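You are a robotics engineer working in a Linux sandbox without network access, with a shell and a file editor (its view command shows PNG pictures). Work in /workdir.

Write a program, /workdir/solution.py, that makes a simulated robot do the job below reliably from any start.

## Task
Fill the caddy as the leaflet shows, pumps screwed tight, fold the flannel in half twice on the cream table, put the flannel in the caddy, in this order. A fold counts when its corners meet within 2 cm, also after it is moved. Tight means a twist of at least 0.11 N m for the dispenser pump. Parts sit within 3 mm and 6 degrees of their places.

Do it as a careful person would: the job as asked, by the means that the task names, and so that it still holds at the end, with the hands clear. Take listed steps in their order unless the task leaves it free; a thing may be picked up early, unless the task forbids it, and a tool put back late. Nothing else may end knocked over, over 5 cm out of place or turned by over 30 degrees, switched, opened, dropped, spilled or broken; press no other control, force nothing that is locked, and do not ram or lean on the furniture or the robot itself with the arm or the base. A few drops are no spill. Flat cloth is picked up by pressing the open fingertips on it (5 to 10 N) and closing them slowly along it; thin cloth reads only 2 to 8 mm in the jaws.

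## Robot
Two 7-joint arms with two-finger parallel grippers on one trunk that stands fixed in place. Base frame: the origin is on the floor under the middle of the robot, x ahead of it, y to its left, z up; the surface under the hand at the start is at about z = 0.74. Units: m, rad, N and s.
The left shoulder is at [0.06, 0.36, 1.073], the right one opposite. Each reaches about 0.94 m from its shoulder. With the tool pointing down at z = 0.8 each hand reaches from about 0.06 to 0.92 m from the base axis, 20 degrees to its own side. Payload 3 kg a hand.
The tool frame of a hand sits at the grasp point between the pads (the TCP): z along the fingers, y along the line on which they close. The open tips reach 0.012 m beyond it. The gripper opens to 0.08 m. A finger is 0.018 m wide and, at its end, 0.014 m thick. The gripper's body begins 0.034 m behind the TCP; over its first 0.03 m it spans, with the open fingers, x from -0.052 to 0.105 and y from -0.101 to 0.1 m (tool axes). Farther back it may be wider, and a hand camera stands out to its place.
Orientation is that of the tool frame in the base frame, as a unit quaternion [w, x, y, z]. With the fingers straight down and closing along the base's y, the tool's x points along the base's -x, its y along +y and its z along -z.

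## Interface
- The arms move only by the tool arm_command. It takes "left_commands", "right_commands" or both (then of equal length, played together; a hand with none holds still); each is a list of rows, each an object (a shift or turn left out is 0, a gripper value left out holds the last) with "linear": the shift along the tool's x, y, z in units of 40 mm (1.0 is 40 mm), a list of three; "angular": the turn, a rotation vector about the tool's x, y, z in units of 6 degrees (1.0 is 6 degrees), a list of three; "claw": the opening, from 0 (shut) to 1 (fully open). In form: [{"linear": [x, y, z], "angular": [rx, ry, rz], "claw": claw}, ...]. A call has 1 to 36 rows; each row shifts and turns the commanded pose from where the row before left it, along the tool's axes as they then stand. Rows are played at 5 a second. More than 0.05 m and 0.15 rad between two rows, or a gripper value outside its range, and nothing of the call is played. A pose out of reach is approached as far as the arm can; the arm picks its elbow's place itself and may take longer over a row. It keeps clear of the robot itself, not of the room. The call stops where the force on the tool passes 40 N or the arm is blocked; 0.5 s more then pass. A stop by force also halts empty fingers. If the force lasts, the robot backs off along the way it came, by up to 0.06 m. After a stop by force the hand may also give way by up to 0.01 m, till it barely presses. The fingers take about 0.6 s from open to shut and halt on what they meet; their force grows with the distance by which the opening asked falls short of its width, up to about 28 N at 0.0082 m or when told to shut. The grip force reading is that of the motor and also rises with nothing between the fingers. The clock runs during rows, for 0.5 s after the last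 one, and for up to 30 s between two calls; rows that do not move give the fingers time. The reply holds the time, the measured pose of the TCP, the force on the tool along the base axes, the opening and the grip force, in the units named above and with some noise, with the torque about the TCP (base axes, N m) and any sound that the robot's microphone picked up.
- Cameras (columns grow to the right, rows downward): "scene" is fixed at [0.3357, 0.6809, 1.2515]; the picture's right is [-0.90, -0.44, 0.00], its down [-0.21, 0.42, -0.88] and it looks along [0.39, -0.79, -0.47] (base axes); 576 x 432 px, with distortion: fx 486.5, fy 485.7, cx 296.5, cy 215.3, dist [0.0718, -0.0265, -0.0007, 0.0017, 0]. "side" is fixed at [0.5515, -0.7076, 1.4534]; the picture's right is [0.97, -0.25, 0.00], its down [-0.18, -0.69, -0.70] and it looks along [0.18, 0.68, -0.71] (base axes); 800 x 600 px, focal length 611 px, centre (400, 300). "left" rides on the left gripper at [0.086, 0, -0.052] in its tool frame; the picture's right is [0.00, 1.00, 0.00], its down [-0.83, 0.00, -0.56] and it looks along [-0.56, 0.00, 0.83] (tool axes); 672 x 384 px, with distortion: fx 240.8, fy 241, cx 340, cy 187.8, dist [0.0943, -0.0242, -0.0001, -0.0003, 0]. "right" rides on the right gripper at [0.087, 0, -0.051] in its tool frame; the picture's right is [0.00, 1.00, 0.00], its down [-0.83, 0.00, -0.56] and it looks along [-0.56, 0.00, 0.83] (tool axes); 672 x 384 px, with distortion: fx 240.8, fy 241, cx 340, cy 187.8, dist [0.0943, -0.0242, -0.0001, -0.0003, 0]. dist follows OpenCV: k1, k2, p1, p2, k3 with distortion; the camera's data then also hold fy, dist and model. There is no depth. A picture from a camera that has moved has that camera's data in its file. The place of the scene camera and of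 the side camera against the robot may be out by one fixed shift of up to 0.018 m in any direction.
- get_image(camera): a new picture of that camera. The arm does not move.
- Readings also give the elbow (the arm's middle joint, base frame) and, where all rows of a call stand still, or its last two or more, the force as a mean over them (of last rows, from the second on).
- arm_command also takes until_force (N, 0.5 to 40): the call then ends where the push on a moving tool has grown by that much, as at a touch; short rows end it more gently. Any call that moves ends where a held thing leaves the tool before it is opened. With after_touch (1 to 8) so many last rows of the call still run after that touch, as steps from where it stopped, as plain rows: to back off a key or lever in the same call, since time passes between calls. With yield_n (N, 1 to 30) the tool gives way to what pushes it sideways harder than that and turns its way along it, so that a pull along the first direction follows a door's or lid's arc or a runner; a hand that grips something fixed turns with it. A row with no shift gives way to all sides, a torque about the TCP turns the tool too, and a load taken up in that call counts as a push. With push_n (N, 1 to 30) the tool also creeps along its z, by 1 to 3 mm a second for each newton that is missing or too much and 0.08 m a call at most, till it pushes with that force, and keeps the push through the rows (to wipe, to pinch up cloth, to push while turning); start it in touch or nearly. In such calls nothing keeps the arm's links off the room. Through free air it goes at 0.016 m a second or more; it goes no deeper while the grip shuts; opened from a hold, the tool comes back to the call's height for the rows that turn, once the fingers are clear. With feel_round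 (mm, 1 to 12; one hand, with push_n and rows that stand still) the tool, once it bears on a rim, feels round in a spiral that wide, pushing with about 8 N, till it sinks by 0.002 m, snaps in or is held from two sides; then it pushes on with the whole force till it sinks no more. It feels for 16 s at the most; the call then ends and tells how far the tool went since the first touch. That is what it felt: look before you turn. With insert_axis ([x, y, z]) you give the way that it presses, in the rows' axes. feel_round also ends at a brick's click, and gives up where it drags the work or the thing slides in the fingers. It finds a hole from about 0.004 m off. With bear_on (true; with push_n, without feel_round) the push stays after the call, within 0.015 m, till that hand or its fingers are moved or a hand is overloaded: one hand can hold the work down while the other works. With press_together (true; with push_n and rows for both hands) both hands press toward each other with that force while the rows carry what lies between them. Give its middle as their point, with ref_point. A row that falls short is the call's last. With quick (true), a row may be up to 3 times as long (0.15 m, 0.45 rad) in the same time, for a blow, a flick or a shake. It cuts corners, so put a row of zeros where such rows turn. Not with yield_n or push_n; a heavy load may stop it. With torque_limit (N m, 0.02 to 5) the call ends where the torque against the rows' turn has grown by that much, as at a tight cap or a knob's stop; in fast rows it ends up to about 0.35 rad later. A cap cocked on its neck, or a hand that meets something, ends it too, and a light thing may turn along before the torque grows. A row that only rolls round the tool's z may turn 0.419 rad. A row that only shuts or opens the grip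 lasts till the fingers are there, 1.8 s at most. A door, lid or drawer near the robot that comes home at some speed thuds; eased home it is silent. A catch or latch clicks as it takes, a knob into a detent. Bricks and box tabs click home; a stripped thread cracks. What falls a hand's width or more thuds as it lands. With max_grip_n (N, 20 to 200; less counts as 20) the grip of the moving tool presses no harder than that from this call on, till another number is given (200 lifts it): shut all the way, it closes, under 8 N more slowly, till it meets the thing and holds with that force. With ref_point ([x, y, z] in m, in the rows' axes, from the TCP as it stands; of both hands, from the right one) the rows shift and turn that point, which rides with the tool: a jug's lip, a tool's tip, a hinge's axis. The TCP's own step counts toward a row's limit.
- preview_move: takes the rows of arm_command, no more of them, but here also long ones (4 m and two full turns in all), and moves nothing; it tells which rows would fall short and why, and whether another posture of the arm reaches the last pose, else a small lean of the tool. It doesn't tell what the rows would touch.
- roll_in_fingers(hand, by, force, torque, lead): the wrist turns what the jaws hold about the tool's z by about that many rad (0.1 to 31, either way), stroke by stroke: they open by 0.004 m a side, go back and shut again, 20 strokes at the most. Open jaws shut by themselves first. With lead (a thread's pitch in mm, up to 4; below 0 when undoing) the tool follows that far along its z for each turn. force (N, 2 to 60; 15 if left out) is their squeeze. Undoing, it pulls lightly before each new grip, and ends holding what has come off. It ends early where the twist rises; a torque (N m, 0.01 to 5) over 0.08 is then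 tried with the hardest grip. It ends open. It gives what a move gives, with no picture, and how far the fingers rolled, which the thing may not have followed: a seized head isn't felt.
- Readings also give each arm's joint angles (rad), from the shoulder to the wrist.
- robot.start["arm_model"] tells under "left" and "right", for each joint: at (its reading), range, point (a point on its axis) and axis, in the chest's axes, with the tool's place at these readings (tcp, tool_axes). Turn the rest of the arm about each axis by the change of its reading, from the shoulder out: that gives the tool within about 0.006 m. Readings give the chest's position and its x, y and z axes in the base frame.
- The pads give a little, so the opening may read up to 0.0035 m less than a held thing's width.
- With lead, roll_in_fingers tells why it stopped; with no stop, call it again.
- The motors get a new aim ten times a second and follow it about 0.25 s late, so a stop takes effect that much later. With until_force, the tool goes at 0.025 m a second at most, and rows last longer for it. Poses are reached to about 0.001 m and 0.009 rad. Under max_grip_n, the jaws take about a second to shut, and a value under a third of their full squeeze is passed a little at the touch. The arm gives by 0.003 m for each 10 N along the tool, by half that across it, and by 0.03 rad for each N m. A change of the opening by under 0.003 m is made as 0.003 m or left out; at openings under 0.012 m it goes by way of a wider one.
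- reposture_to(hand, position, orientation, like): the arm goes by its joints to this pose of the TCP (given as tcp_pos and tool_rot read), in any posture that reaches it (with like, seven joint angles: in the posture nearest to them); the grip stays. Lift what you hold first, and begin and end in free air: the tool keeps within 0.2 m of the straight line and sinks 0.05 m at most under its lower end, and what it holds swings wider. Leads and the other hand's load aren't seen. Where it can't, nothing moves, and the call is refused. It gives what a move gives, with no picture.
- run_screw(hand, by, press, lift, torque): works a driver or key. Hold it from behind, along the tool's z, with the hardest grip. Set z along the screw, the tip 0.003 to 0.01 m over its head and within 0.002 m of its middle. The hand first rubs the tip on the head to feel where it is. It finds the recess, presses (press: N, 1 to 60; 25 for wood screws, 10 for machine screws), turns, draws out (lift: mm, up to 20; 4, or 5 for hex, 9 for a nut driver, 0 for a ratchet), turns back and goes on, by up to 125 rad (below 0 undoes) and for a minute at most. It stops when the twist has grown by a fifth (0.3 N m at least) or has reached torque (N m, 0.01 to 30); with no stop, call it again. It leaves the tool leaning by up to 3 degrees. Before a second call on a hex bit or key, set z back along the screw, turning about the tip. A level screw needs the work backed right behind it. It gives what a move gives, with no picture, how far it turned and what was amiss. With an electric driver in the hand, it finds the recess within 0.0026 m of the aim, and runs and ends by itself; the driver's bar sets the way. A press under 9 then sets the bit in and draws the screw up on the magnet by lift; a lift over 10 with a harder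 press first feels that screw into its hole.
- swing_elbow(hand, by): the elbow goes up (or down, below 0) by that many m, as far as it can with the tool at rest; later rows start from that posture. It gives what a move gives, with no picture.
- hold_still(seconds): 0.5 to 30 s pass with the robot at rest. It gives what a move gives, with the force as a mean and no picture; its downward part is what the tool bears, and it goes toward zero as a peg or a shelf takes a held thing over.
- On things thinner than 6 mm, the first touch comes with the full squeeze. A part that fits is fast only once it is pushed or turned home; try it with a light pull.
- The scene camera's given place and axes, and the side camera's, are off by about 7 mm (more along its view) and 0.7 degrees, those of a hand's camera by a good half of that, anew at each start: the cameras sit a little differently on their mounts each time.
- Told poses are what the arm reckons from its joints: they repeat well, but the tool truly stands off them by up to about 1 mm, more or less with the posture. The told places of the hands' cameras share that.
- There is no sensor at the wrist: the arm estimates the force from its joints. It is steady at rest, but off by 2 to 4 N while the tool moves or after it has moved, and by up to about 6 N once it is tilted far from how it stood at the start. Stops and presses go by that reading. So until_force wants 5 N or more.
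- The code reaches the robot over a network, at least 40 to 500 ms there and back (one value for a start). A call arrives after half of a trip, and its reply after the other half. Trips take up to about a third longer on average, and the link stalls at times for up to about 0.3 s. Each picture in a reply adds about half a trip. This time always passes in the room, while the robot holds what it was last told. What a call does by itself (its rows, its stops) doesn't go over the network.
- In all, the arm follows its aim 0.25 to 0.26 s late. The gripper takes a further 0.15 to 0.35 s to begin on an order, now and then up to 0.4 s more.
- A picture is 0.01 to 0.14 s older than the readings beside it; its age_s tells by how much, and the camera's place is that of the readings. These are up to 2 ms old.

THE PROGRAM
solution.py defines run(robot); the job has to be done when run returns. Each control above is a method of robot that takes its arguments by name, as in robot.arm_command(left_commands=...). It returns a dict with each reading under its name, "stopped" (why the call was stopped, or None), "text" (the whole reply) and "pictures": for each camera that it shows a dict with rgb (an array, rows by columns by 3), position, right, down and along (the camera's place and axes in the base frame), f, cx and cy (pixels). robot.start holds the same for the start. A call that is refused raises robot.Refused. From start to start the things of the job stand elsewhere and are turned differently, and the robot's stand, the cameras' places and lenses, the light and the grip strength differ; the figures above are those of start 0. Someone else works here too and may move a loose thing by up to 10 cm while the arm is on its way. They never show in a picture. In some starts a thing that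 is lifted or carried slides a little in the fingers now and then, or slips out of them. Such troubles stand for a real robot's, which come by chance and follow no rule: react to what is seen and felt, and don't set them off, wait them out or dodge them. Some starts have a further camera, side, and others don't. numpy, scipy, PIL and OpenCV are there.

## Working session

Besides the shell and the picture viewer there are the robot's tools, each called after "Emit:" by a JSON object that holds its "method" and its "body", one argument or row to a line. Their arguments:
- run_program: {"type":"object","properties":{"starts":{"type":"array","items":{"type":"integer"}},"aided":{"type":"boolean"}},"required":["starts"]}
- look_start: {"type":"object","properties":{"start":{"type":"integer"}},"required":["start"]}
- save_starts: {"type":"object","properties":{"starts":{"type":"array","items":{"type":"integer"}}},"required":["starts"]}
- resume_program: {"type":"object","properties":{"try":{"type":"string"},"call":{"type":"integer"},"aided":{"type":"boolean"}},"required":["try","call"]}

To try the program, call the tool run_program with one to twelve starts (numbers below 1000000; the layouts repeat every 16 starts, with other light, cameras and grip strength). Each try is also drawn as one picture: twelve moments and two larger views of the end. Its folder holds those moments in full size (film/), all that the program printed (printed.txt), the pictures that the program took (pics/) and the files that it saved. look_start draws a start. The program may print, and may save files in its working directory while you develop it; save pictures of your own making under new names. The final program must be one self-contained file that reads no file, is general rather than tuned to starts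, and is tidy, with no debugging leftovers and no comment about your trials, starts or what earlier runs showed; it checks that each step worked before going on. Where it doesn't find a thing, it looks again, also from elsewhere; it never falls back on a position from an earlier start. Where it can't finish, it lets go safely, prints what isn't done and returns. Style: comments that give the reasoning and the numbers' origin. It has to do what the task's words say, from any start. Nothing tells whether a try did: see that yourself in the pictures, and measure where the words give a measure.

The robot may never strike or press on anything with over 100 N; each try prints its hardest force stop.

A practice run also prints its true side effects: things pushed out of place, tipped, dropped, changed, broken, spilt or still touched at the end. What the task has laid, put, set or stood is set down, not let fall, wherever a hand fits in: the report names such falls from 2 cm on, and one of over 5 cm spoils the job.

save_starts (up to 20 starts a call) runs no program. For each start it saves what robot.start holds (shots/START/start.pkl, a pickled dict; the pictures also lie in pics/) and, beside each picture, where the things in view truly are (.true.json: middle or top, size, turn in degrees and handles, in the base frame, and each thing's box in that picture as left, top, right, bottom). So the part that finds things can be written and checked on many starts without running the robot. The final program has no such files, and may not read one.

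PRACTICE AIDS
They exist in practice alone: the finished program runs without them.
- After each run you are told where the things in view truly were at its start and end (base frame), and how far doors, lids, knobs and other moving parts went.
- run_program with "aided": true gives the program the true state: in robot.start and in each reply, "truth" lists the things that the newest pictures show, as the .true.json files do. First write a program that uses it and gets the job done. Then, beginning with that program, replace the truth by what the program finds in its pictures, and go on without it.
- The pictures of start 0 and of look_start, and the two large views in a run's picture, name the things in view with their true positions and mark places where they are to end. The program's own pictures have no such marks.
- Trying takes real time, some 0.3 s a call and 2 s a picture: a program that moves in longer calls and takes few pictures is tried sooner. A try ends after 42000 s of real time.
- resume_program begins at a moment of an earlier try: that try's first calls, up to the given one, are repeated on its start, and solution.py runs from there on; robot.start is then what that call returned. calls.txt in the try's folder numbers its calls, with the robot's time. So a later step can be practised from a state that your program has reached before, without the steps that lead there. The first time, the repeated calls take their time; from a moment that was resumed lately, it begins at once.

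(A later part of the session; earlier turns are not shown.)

View /workdir/v/a.png

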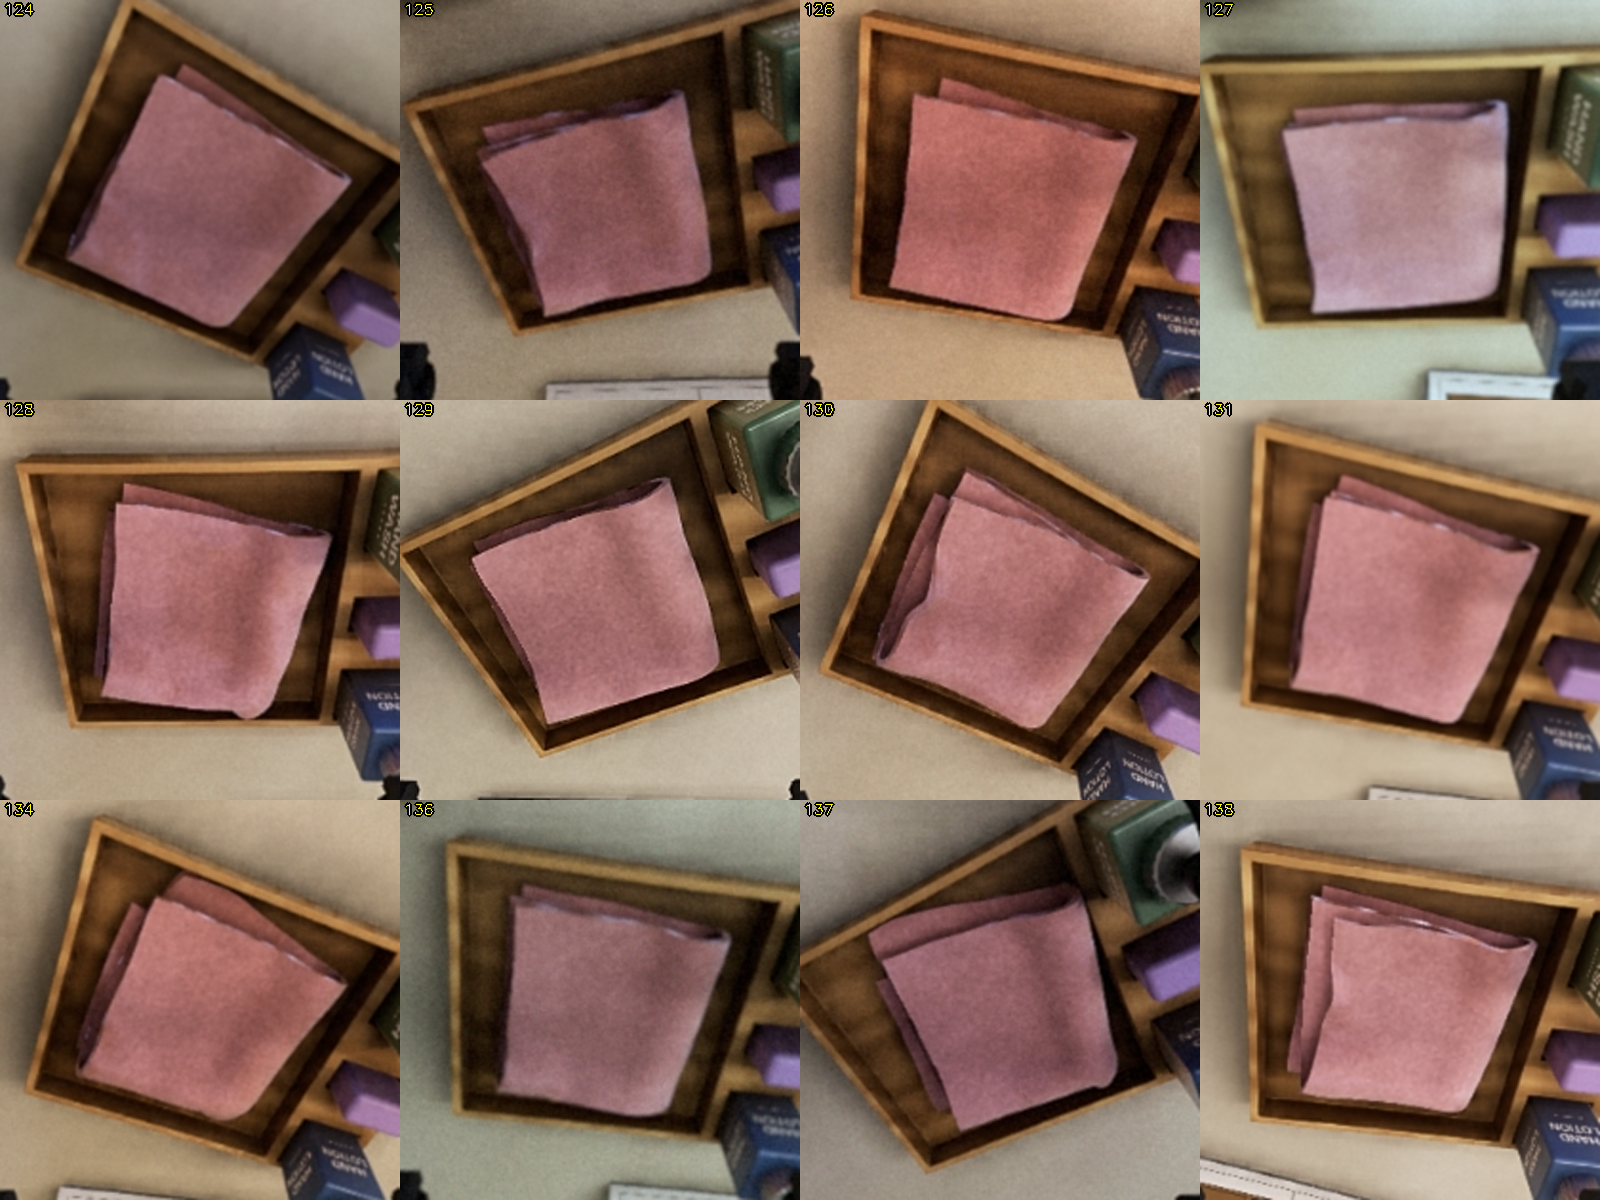

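```bash
cd /workdir; ls; wc -l src/*.py; cat src/85_stowing.py
```

```text
__pycache__
dev
pics
py
runs
shots
solution.py
src
src_011
src_013
src_016
src_017
src_019
src_020
src_029
src_034
start0
v
    31 src/00_head.py
   109 src/10_geometry.py
   158 src/20_things.py
   142 src/30_pictures.py
   170 src/40_fitting.py
   103 src/45_outline.py
   176 src/50_motion.py
   180 src/60_scene.py
   126 src/65_planning.py
   104 src/67_sliding.py
   348 src/70_filling.py
   313 src/80_flannel.py
   122 src/85_stowing.py
    40 src/90_run.py
  2122 total
# ---------------------------------------------------------------------------------------------
# Laying the folded flannel in the tray. A pinch from above would shift its four layers against each
# other. So it is slid part way over the table's edge and clamped by its faces, near the loose corners.
# ---------------------------------------------------------------------------------------------
BRINK = 0.551           # the x to which the fingertips go: 4 mm short of the table's rounded edge
OVERHANG = 0.028        # so much of the flannel is between the fingers then
CARRY_AT = 0.05         # the grip's distance from the loose corners
CARRY_Y = 0.05          # where along the table's edge that is done: both arms reach it, clear of the caddy
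HALF = 0.071            # half the folded flannel's side
LOOSE_GRIP, LET_GO = 0.028, 0.036     # openings: the four layers are 0.024 thick


def clamping(xy, z, inward, lean):
    """The right hand's pose for the flannel's edge, given by the point between its fingertips."""
    pose = jaw(xy, z, inward, -1, lean)
    return pose.shifted(-pose.R[:, 2] * TIP)


def near_edge(outline, inward):
    """The point of the folded flannel's near edge by which it is carried."""
    corner = outline.points[outline.farthest(inward - 135)]
    return outline.edge_point(corner, towards(inward + 90), CARRY_AT, -towards(inward))


class Stowing:
    """The left hand slides the flannel and the right one carries it."""

    def __init__(self, folding):
        self.folding, self.arms, self.scene = folding, folding.arms, folding.scene
        self.left, self.right = self.arms.hands

    def slide_to_brink(self, outline):
        """Fingertips that sink 7 mm into the stack press with some 4 N, and it follows them as a whole."""
        hand, inward = self.left, wrap(outline.yaw, 90)
        press = Pose([0.08, HALF - CARRY_AT, TABLE + TIP + 0.015], tool(-90))
        start = Pose.standing(*near_edge(outline, inward), inward, 0.0) @ press
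        end = press.shifted([BRINK - OVERHANG, CARRY_Y, 0.0])
        self.folding.check_room(hand, start, 0.04)
        hand.travel(start.shifted(UP * 0.025), 0.04)
        self.arms.insist(hand.move(start, speed=0.04, settle=2, pressing=True)
                         and hand.move(end, speed=0.05, turn=2, settle=1, pressing=True))
        hand.move(end.shifted(UP * 0.03), speed=0.1)
        hand.travel(REST['left'])

    def clamp(self, lean):
        """Come in level round the overhang, close loosely on it, and tip up to `lean` before shutting.
        Till then the layers are free to slide, and they slide back alike when let go at that lean."""
        hand = self.right
        hand.travel(jaw([BRINK - OVERHANG, CARRY_Y], TABLE + 0.12, 0, -1))
        x, y = near_edge(Outline(hand.look(), 4 * LAYER), 0)
        if abs(BRINK - x - OVERHANG) > 0.008 or abs(y - CARRY_Y) > 0.03:
            raise Trouble("the flannel does not jut out over the table's edge as it should")
        clear = [jaw([0.48, y], 0.86, 0, -1, 10), jaw([0.47, y], 0.75, 0, -1, 90)]
        # The overhang droops, so the lower finger comes in 4 cm under the table's top and scoops it up.
        scoop = [clamping([BRINK, y], z, 0, 90) for z in np.linspace(TABLE - 0.002, TABLE + 0.012, 6)]
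        arrived = (hand.move(*clear) and hand.move(scoop[0], speed=0.1, settle=1)
                   and self.arms.play({hand: scoop[1:]}, np.linspace(WIDE, LOOSE_GRIP, 6)[1:])
                   and hand.move(clamping([BRINK + 0.003, y], TABLE + 0.016, 0, lean), turn=6))
        if arrived:
            hand.grip(0.0)
        if not arrived or hand.width < 4 * HELD:
            self.back_off()
            hand.move(clear[0])
            raise Trouble("the flannel's edge could not be taken")
        self.folding.holders = [hand]

    def carry(self, poses, **options):
        self.folding.carry([{self.right: pose} for pose in poses], 4, **options)

    def back_off(self):
        """Open a little and draw the fingers lengthwise off the edge, which then falls flat."""
        hand, self.folding.holders = self.right, []
        hand.grip(LET_GO)
        hand.move(hand.pose.shifted(hand.pose.R[:, 2] * -0.05), speed=0.05)

    def laying(self, middle, inward, lean):
        """Poses that touch the hanging flannel down on its far side and draw it back till it lies flat
        round `middle`. On the way it settles 8 mm to the right. They lean more where they must to reach."""
        edge = middle - towards(inward) * HALF - towards(inward + 90) * (HALF - CARRY_AT - 0.008)
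        return [next(filter(self.right.reaches, (clamping(edge + towards(inward) * ahead, TABLE + FLOOR + above, inward, more)
                                                 for more in range(lean, 50, 2))), None)
                for ahead, above in ((0.135, 0.2), (0.135, 0.14), (0.13, 0.112), (0.062, 0.068), (0.036, 0.032))]

    def way_into_tray(self):
        """The lean, and the laying, that keep the hand off the pumps and their holder. The tray has 2 cm
        to spare on each side; half of that may be used. Under 20 degrees the lowest layer is held ever shorter."""
        caddy, ways = self.scene.caddy.pose, []
        for lean, x, y, turn in itertools.product(range(20, -1, -4), (0, -0.008), (0, 0.008), (0, -6, 6)):
            way = self.laying(caddy.points([TRAY_X + x, y, 0.0])[:2], caddy.yaw + 90 + turn, lean)
            if all(way):
                poses = [*along(way[0], way[1:] + [way[-1].shifted(way[-1].R[:, 2] * -0.05)])]
                room = min(self.scene.room(pose.points(gripper(LET_GO))) for pose in poses)
                ways.append((3000 * max(0.008 - room, 0) - lean + 200 * (y - x) + abs(turn) / 3, room, lean, way))
        _, room, lean, way = min(ways, key=lambda way: way[0], default=(0, 0, 0, None))
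        if room <= 0:
            raise Trouble('the hand has no room over the tray')
        return lean, way

    def stow(self):
        hand, outline = self.right, self.folding.fold()
        self.scene.relocate(self.scene.caddy)
        if self.scene.caddy.under(at(outline.middle, TABLE)):     # an interrupted attempt has left it there
            return
        self.slide_to_brink(outline)
        lean, way = self.way_into_tray()
        self.clamp(lean)
        # The hand follows the flannel's far side as it lifts, so that this isn't dragged over the edge.
        self.carry([jaw([x, hand.pose.p[1]], z, 0, -1, lean * share)
                    for x, z, share in ((0.565, 0.8, 0.8), (0.61, 0.87, 0.3), (0.63, 0.93, 0.0))], speed=0.1)
        # At 1.04 m its lower edge passes over the pumps.
        over = hand.leaning(at(way[0].xy, 1.04), heading(-way[0].R[:, 0]))
        self.carry([hand.pose.raised_to(1.04), over, *way[:2]], speed=0.15, settle=2)
        self.carry(way[2:], speed=0.07, settle=1)
        self.back_off()

    def check_in_tray(self):
        caddy = self.scene.caddy.pose
        outline = Outline(self.scene.view(caddy.points([TRAY_X, 0.0, 0.0])[:2], 0), FLOOR + 4 * LAYER)
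        if dist(outline.middle, caddy.points([TRAY_X, 0.0, 0.0])[:2]) > 0.035 or outline.sides[1] > 0.19:
            raise Trouble('the flannel does not lie neatly in the tray')
```

```bash
cd /workdir; cat src/80_flannel.py
```

```text
# ---------------------------------------------------------------------------------------------
# Folding the flannel
# ---------------------------------------------------------------------------------------------
# How an edge of 1 or 2 layers is pinched: the opening; the outer finger's gap from the edge; how
# much higher the inner fingertip stands, which is the cloth's pressed thickness.
PINCHES = {1: (0.05, 0.009, 0.0035), 2: (0.058, 0.009, 0.0065)}
HELD = 0.0015           # each layer keeps the shut jaws at least so far apart
FINGER = 0.014          # a fingertip's thickness
LINE = 0.135            # the y about which the flannel is spread: both arms reach far enough there
# In the second fold the upper layer becomes the inner one, whose way round the bend is shorter by pi
# times the layers' spacing. It is laid with a wave that takes up about that length, else its corner
# would stick out by more than 2 cm.
SLACK = 0.019
ABREAST = 0.222         # the two hands can't come nearer to each other than this
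# The outline after 0, 1 and 2 folds: its short side (from, to) and its long side (from, to). The
# upper bounds are passed where the corners lie more than about 2 cm apart.
SHAPES = [(0.265, 0.3, 0.265, 0.3), (0.125, 0.153, 0.27, 0.303), (0.12, 0.153, 0.13, 0.164)]


def jaw(xy, z, inward, side, lean=0.0, slant=0.0):
    """The pose for an edge: closing along the heading `inward`, the camera to that side of it (1: left).
    The fingers `lean` inward and `slant` along the edge, the way the camera looks."""
    return Pose(at(xy, z), tool(inward - 90 * side, lean, inward) @ rotation([0.0, -math.radians(slant), 0.0]))


def folds_in(outline):
    """How many folds the outline shows, or None if it isn't a neat rectangle."""
    short, long = outline.sides
    for folds, (a, b, c, d) in enumerate(SHAPES):
        if a < short < b and c < long < d and outline.area > 0.84 * short * long:
            return folds
    return None


def near_hem(outline):
    """The left and right corner of a hem that lies free toward the robot, or None."""
    found = []
    for (i, _, _), (j, _, _) in itertools.permutations(outline.tips(), 2):
        left, right = outline.points[i], outline.points[j]
        inward = wrap(heading(left - right) - 90)
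        # Between two corners that don't share a hem, the outline strays far from the straight line.
        if (0.225 < dist(left, right) < 0.295 and abs(inward) < 40 and outline.bow(i, j) < 0.06
                and max(left[0], right[0]) < 0.75 and (outline.middle - left) @ towards(inward) > 0):
            found.append((outline.bow(i, j) + 0.3 * abs(dist(left, right) - SIDE), (left, right)))
    return min(found, key=lambda hem: hem[0], default=(0, None))[1]


class Folding:
    """The flannel is spread and folded by both hands, watched by the left one's camera."""

    def __init__(self, arms, scene):
        self.arms, self.scene = arms, scene
        self.left, self.right = arms.hands
        self.sides = {self.left: 1, self.right: -1}
        self.last_y = 0.27      # where to look for it first: it lies to the left of the caddy
        self.folds = 0
        self.holders = []       # the hands that have shut on it
        self.steps = []         # what has been tried on it

    def overview(self):
        """The flannel's whole outline from above."""
        left, right = self.left, self.right
        for xy in ((0.66, self.last_y), (0.6, self.last_y), (0.63, 0.15), (0.63, 0.4), (0.63, -0.1)):
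            self.arms.insist(self.arms.move({left: [left.overhead(left.pose), Pose(at(xy, 1.02), tool())],
                                             right: [right.overhead(right.pose), REST['right']]}, opening=WIDE, settle=1))
            with contextlib.suppress(Trouble):
                outline = Outline(left.look(), LAYER * 2 ** self.folds)
                if outline.seen.mean() > 0.97:
                    self.last_y = outline.middle[1]
                    return outline
        raise Trouble('the flannel was not found')

    def keep_clear(self, outline):
        """Note where the flannel lies, so that the caddy isn't slid into it, and take the left hand away."""
        polygon = cv2.boxPoints(cv2.minAreaRect(outline.points.astype(np.float32))).astype(float)
        self.scene.heaps = [Thing(Body('flannel', 'pink', [Prism(polygon, 0.0, 0.04)]), Pose.standing(0, 0, 0))]
        self.left.travel(REST['left'])

    def carry(self, stages, layers=1, **options):
        """Move the hands that hold the flannel from stage to stage; they must still hold it then."""
        arrived = self.arms.move({hand: [stage[hand] for stage in stages] for hand in stages[0]}, **options)
        if any(hand.width < HELD * layers for hand in stages[0]):
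            raise Trouble('the flannel is not between the fingers')
        self.arms.insist(arrived or not self.arms.stopped)

    def pinch(self, spots, layers):
        """Take the flannel by its edge. spots: {hand: (point on the edge, heading inward, side)}.

        The inner fingertip presses on the cloth and stays put, so that the cloth doesn't shift. The
        outer one slides along the table and shoves the edge up against it. The hand leans so that
        both tips bear at once; aiming 3 to 6 mm too deep gives the 5 to 10 N a tip that this takes.
        """
        opening, gap, step = PINCHES[layers]
        sink, shut = 0.002 + 0.001 * layers, 0.0045 * layers

        def stance(point, inward, side, width, slant):
            lean = min(math.degrees(math.asin(step / (width + FINGER))), 20)
            cos, sin = towards(lean)
            return jaw(point + towards(inward) * (opening - gap - cos * width / 2 - TIP * sin),
                       TABLE + sin * (width / 2 + FINGER) + TIP * cos - sink + slant * 1e-4, inward, side, lean, slant)

        widths = np.linspace(opening, shut, 1 + math.ceil((opening - shut) / 0.006))
        for slant in range(0, 25, 2):
            paths = {hand: [stance(*spot, width, slant) for width in widths] for hand, spot in spots.items()}
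            if all(hand.stretch(pose) < 0.695 for hand, path in paths.items() for pose in path):
                break
        for hand, path in paths.items():
            self.check_room(hand, path[0], opening)
        self.arms.insist(self.arms.move({hand: [path[0].shifted(UP * 0.05), path[0].shifted(UP * 0.012)]
                                         for hand, path in paths.items()}, opening=opening, settle=1))
        self.arms.insist(self.arms.move({hand: path[:1] for hand, path in paths.items()},
                                        speed=0.04, settle=1, pressing=True))
        self.holders = list(spots)
        # The fingers start a row later than the arm, so the first row only lifts a hair.
        paths = {hand: [path[0].shifted(UP * 0.0002)] + path[1:] for hand, path in paths.items()}
        if self.arms.play(paths, [*widths[1:], 0.0], pressing=True):
            self.arms.play({hand: [hand.aim] * 2 for hand in spots}, [None] * 2, pressing=True)
        else:
            self.arms.grip(list(spots), 0.0)
        self.carry([{hand: hand.aim.shifted(UP * 0.025) for hand in spots}], layers, speed=0.08)

    def check_room(self, hand, pose, opening):
        points = pose.points(gripper(opening))
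        if hand.stretch(pose) > 0.7 or any(thing.gap(points) < LEAST_ROOM for thing in self.scene.known()):
            raise Trouble('the flannel lies where the hand cannot take it')

    def let_go(self, inward, opening, share=1.0):
        """Open so that the finger on the `inward` side stays put, or by that share, and doesn't drag the cloth."""
        steps = np.array([1, 2, 3, 4, 4, 4]) / 4
        self.arms.play({hand: [hand.aim.shifted(at(-towards(angle) * share * opening / 2 * k, 0.0012 * k)) for k in steps]
                        for hand, angle in inward.items()}, [*(0.006 + opening * steps[:4]), None, None])
        self.holders = []

    def open_up(self, opening):
        self.arms.grip(self.holders, opening)
        self.holders = []

    def put_down(self):
        """After a trouble: lay down what a hand still holds, over the table, and let go."""
        holders, self.holders = [hand for hand in self.holders if hand.width > HELD], []
        if holders and min(hand.pose.p[2] for hand in holders) > TABLE + 0.08:
            hand = holders[0]
            other, side = next(other for other in self.sides if other is not hand), self.sides[hand]
            other.grip(WIDE)
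            other.move(other.overhead(other.pose), REST[other.name])
            hand.move(hand.leaning(at(hand.pose.xy, 1.1), 0), hand.leaning([0.7, LINE + side * 0.15, 1.1], 0),
                      hand.leaning([0.66, LINE - side * 0.1, TABLE + 0.03], 90 * side), speed=0.15)
            holders, self.folds = [hand], 0
        for hand in holders:
            hand.move(hand.pose.raised_to(TABLE + 0.032), speed=0.1)
            hand.grip(0.05)

    def lay_anew(self, outline):
        """Lift the flannel by a tip, another each time, till it hangs, and lay it down away from the
        robot. What hangs lowest is always a corner, and that ends nearest, ready to be dragged."""
        hand = self.left
        spots = [(outline.points[k], inward, 1 if wrap(inward) > 0 else -1) for k, _, inward in outline.tips()]
        spots.sort(key=lambda spot: dist(spot[0], hand.shoulder[:2]))
        spots = [spot for spot in spots if hand.reaches(jaw(spot[0], TABLE, *spot[1:]))] or spots[:1]
        if not spots:
            raise Trouble('no corner of the flannel is in view')
        point, inward, side = spots[(self.steps.count(self.lay_anew) - 1) % len(spots)]
        hand.travel(hand.leaning(at(point, TABLE + 0.11), inward - 90 * side), 0.05)
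        self.pinch({hand: (point, inward, side)}, 1)
        self.folds, self.last_y = 0, LINE + 0.1
        way = ([0.62, LINE + 0.27, 1.1], [0.68, LINE + 0.2, 0.93], [0.74, LINE + 0.09, 0.82], [0.82, LINE - 0.03, 0.775])
        self.carry([{hand: hand.pose.raised_to(CRUISE)}] + [{hand: hand.leaning(p, 0)} for p in way], speed=0.15)
        self.open_up(0.06)

    def drag_out(self, outline):
        """Take a heap by its sharpest near corner and drag that along the table's edge, past the
        middle. The cloth trails out behind it, with a hem toward the robot."""
        hand, options = self.left, []
        for k, angle, inward in outline.tips():
            tip, yaw = outline.points[k], heading(outline.middle - outline.points[k]) + 6
            poses = [Pose(at(tip + towards(inward) * 0.023, TABLE + 0.0135 + slant * 1e-4), tool(yaw + turn, slant, yaw))
                     for slant in range(0, 31, 5) for turn in (0, 180)]
            options += [(angle + 400 * tip[0], tip, pose) for pose in poses if hand.reaches(pose)][:1]
        if not options:
            raise Trouble('no corner of the flannel is within reach')
        _, tip, pose = min(options, key=lambda option: option[0])
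        self.check_room(hand, pose, 0.04)
        hand.travel(pose.raised_to(TABLE + 0.09), 0.04)
        if np.linalg.norm(Outline(hand.look()).points - tip, axis=1).min() > 0.012:
            raise Trouble('the flannel is not where it was')
        hand.move(pose.shifted(UP * 0.025), settle=1)
        # One layer takes up to 8 N at that height; on a thicker spot the hand stops higher.
        hand.move(pose, speed=0.04, settle=1, pressing=True, until_force=13)
        pose, self.holders = hand.aim, [hand]
        # Rows that move a hair keep their 0.2 s, so the fingers close along the cloth in 1.2 s.
        if not self.arms.play({hand: [pose.shifted(UP * 0.0003 * (k % 2)) for k in range(8)]},
                              [*np.linspace(0.04, 0.0, 7)[1:], None, None], pressing=True):
            hand.grip(0.0)
        way = ((max(tip[0] - 0.022, 0.645), tip[1] - 0.005, -30), (0.645, LINE + 0.195, 30),
               (0.645, LINE + 0.09, 80), (0.66, LINE - 0.11, 100))
        self.last_y = LINE
        self.carry([{hand: hand.leaning([x, y, TABLE + 0.025], yaw)} for x, y, yaw in way], speed=0.15)
        self.open_up(0.06)

    def take_hem(self, left, right, slack=0.0):
        """Pinch a hem near both its corners, after a close look at each. Returns half the hands' distance."""
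        inward, across = heading(left - right) - 90, unit(left - right)
        self.arms.insist(self.arms.move(
            {hand: [hand.leaning(at(corner - across * side * 0.022 + towards(inward) * 0.02, TABLE + 0.1), inward - 90 * side)]
             for (hand, side), corner in zip(self.sides.items(), (left, right))}, opening=0.05, settle=1))
        seen = [Outline(hand.look()).corner(inward + side * 135)[0] for hand, side in self.sides.items()]
        if max(dist(seen[0], left), dist(seen[1], right)) > 0.06 or not 0.2 < dist(*seen) < 0.3:
            raise Trouble('the flannel is not where it was')
        left, right = seen
        inward, across = heading(left - right) - 90, unit(left - right)
        inset = float(np.clip((dist(left, right) - slack - ABREAST) / 2, 0.008, 0.025))
        self.pinch({hand: (corner - across * side * inset, inward, side)
                    for (hand, side), corner in zip(self.sides.items(), seen)}, 1)
        return dist(left, right) / 2 - inset

    def abreast(self, half, x, z, lean=0, y=None, inward=0):
        """Both hands side by side, leaning more where they must to reach."""
        poses = {}
        for hand, side in self.sides.items():
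            xy = np.array([x, LINE if y is None else y]) + towards(inward + 90) * side * max(half, ABREAST / 2)
            pose = jaw(xy, z, inward, side, lean)
            poses[hand] = pose if hand.stretch(pose) < 0.695 else hand.leaning(pose.p, inward - 90 * side, least=lean)
        return poses

    def hang(self, half):
        """Let the flannel hang free just off the table's edge, where its creases fall out. Drawn
        forward from there, it comes over the edge flat."""
        self.last_y = LINE
        self.carry([{hand: hand.pose.raised_to(TABLE + 0.13) for hand in self.sides}, self.abreast(half, 0.63, 1.04),
                    self.abreast(half, 0.52, 1.04), self.abreast(half, 0.52, 0.97)], speed=0.15, settle=2)

    def spread(self, outline):
        """Lay the flannel out flat, held by its near hem."""
        half = self.take_hem(*near_hem(outline)) + 0.003
        self.hang(half)
        self.carry([self.abreast(half, 0.62, 0.93), self.abreast(half, 0.8, 0.8, 25), self.abreast(half, 0.84, 0.785, 30)],
                   speed=0.13)
        self.open_up(0.05)

    def first_fold(self, outline):
        """Lay the flannel out from its hem till the other hem lies on the table, then bring the held
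        one back onto that. The last 6 cm go by two looks at the lower corners."""
        half = self.take_hem(outline.corner(135)[0], outline.corner(-135)[0], SLACK) + 0.0015
        self.hang(half)
        self.carry([self.abreast(half, 0.62, 0.93), self.abreast(half, 0.812, 0.84, 20), self.abreast(half, 0.715, 0.8)],
                   speed=0.12, settle=1)
        for short, z in ((0.018, 0.778), (0.0, 0.775)):
            left, right = (lower_corner(hand.look(), 0, -90 * side) for hand, side in self.sides.items())
            inward = heading(left - right) - 90
            if abs(dist(left, right) - SIDE) > 0.03 or abs(wrap(inward)) > 20:
                raise Trouble('the lower hem does not lie flat')
            # Once let go, the pinched hem falls 32 mm in front of the TCP. The slack is given at the left
            # end, which is folded next; that shift skews the flap by 3.5 degrees, so the hands turn against it.
            x, y = (left + right) / 2 + towards(inward) * (0.032 + short) - towards(inward + 90) * (SLACK / 2 + 0.004)
            self.carry([self.abreast(half - SLACK / 2, x, z, 0, y, inward - 3.5)], speed=0.07, settle=1)
        self.let_go({hand: inward for hand in self.sides}, 0.045)
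        self.folds = 1

    def second_fold(self, outline):
        """Take the left end by both layers, about midway, and lay it on the right end."""
        hand = self.left
        left, right = (outline.points[outline.farthest(angle)] for angle in (135, -135))
        inward = heading(right - left)
        ahead, back, depth = towards(inward + 90), -towards(inward), 0.06
        self.arms.insist(hand.move(jaw(left + ahead * depth - back * 0.02, TABLE + 0.11, inward, -1), opening=0.05, settle=1))
        close = Outline(hand.look(), 2 * LAYER)
        corner = close.points[close.farthest(inward - 135)]
        if dist(corner, left) > 0.035:
            raise Trouble('the flannel is not where it was')
        self.pinch({hand: (close.edge_point(corner, ahead, depth, back), inward, -1)}, 2)

        def over(xy, z):
            return {hand: jaw(xy + ahead * depth, z, inward, -1)}

        # The pinched end falls 44 mm beyond the TCP once let go.
        middle = (corner + right) / 2
        self.carry([over(middle + back * 0.045, 0.835), over(middle - back * 0.005, 0.84),
                    over(right + back * 0.062, 0.797)], speed=0.1, settle=1)
        with contextlib.suppress(Trouble):
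            seen = lower_corner(hand.look(), inward + 180, inward + 90)
            right = seen if dist(seen, right) < 0.03 else right
        self.carry([over(right + back * 0.044 - ahead * 0.002, 0.785)], speed=0.06, settle=1)
        self.let_go({hand: inward + 180}, 0.055, 0.7)
        hand.move(hand.pose.shifted(at(-back * 0.02, 0.05)), speed=0.08)
        self.folds = 2

    def next_step(self, outline):
        """The step that suits the flannel as it lies. Where one has not helped (a drag once, the
        others twice running), it would not help again, and the flannel is laid anew."""
        (left, left_fault), (right, right_fault) = outline.corner(135), outline.corner(-135)
        if self.folds == 1:
            step = self.second_fold
        elif max(left_fault, right_fault) < 0.005 and 0.265 < dist(left, right) < 0.295 and outline.area > 0.055:
            step = self.first_fold
        else:
            step = self.spread if near_hem(outline) else self.drag_out
        runs = 1 if step == self.drag_out else 2
        return self.lay_anew if self.steps[-runs:] == [step] * runs else step

    def fold(self):
        """Take the flannel, step by step as it is seen to lie, to two folds. Returns its outline then."""
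        for _ in range(9):
            outline = self.overview()
            folds = folds_in(outline)
            self.folds = folds if folds is not None and folds <= self.folds else 0
            if self.folds == 2:
                self.keep_clear(outline)
                return outline
            self.steps.append(self.next_step(outline))
            self.steps[-1](outline)
        raise Trouble('the flannel does not come to lie neatly')
```

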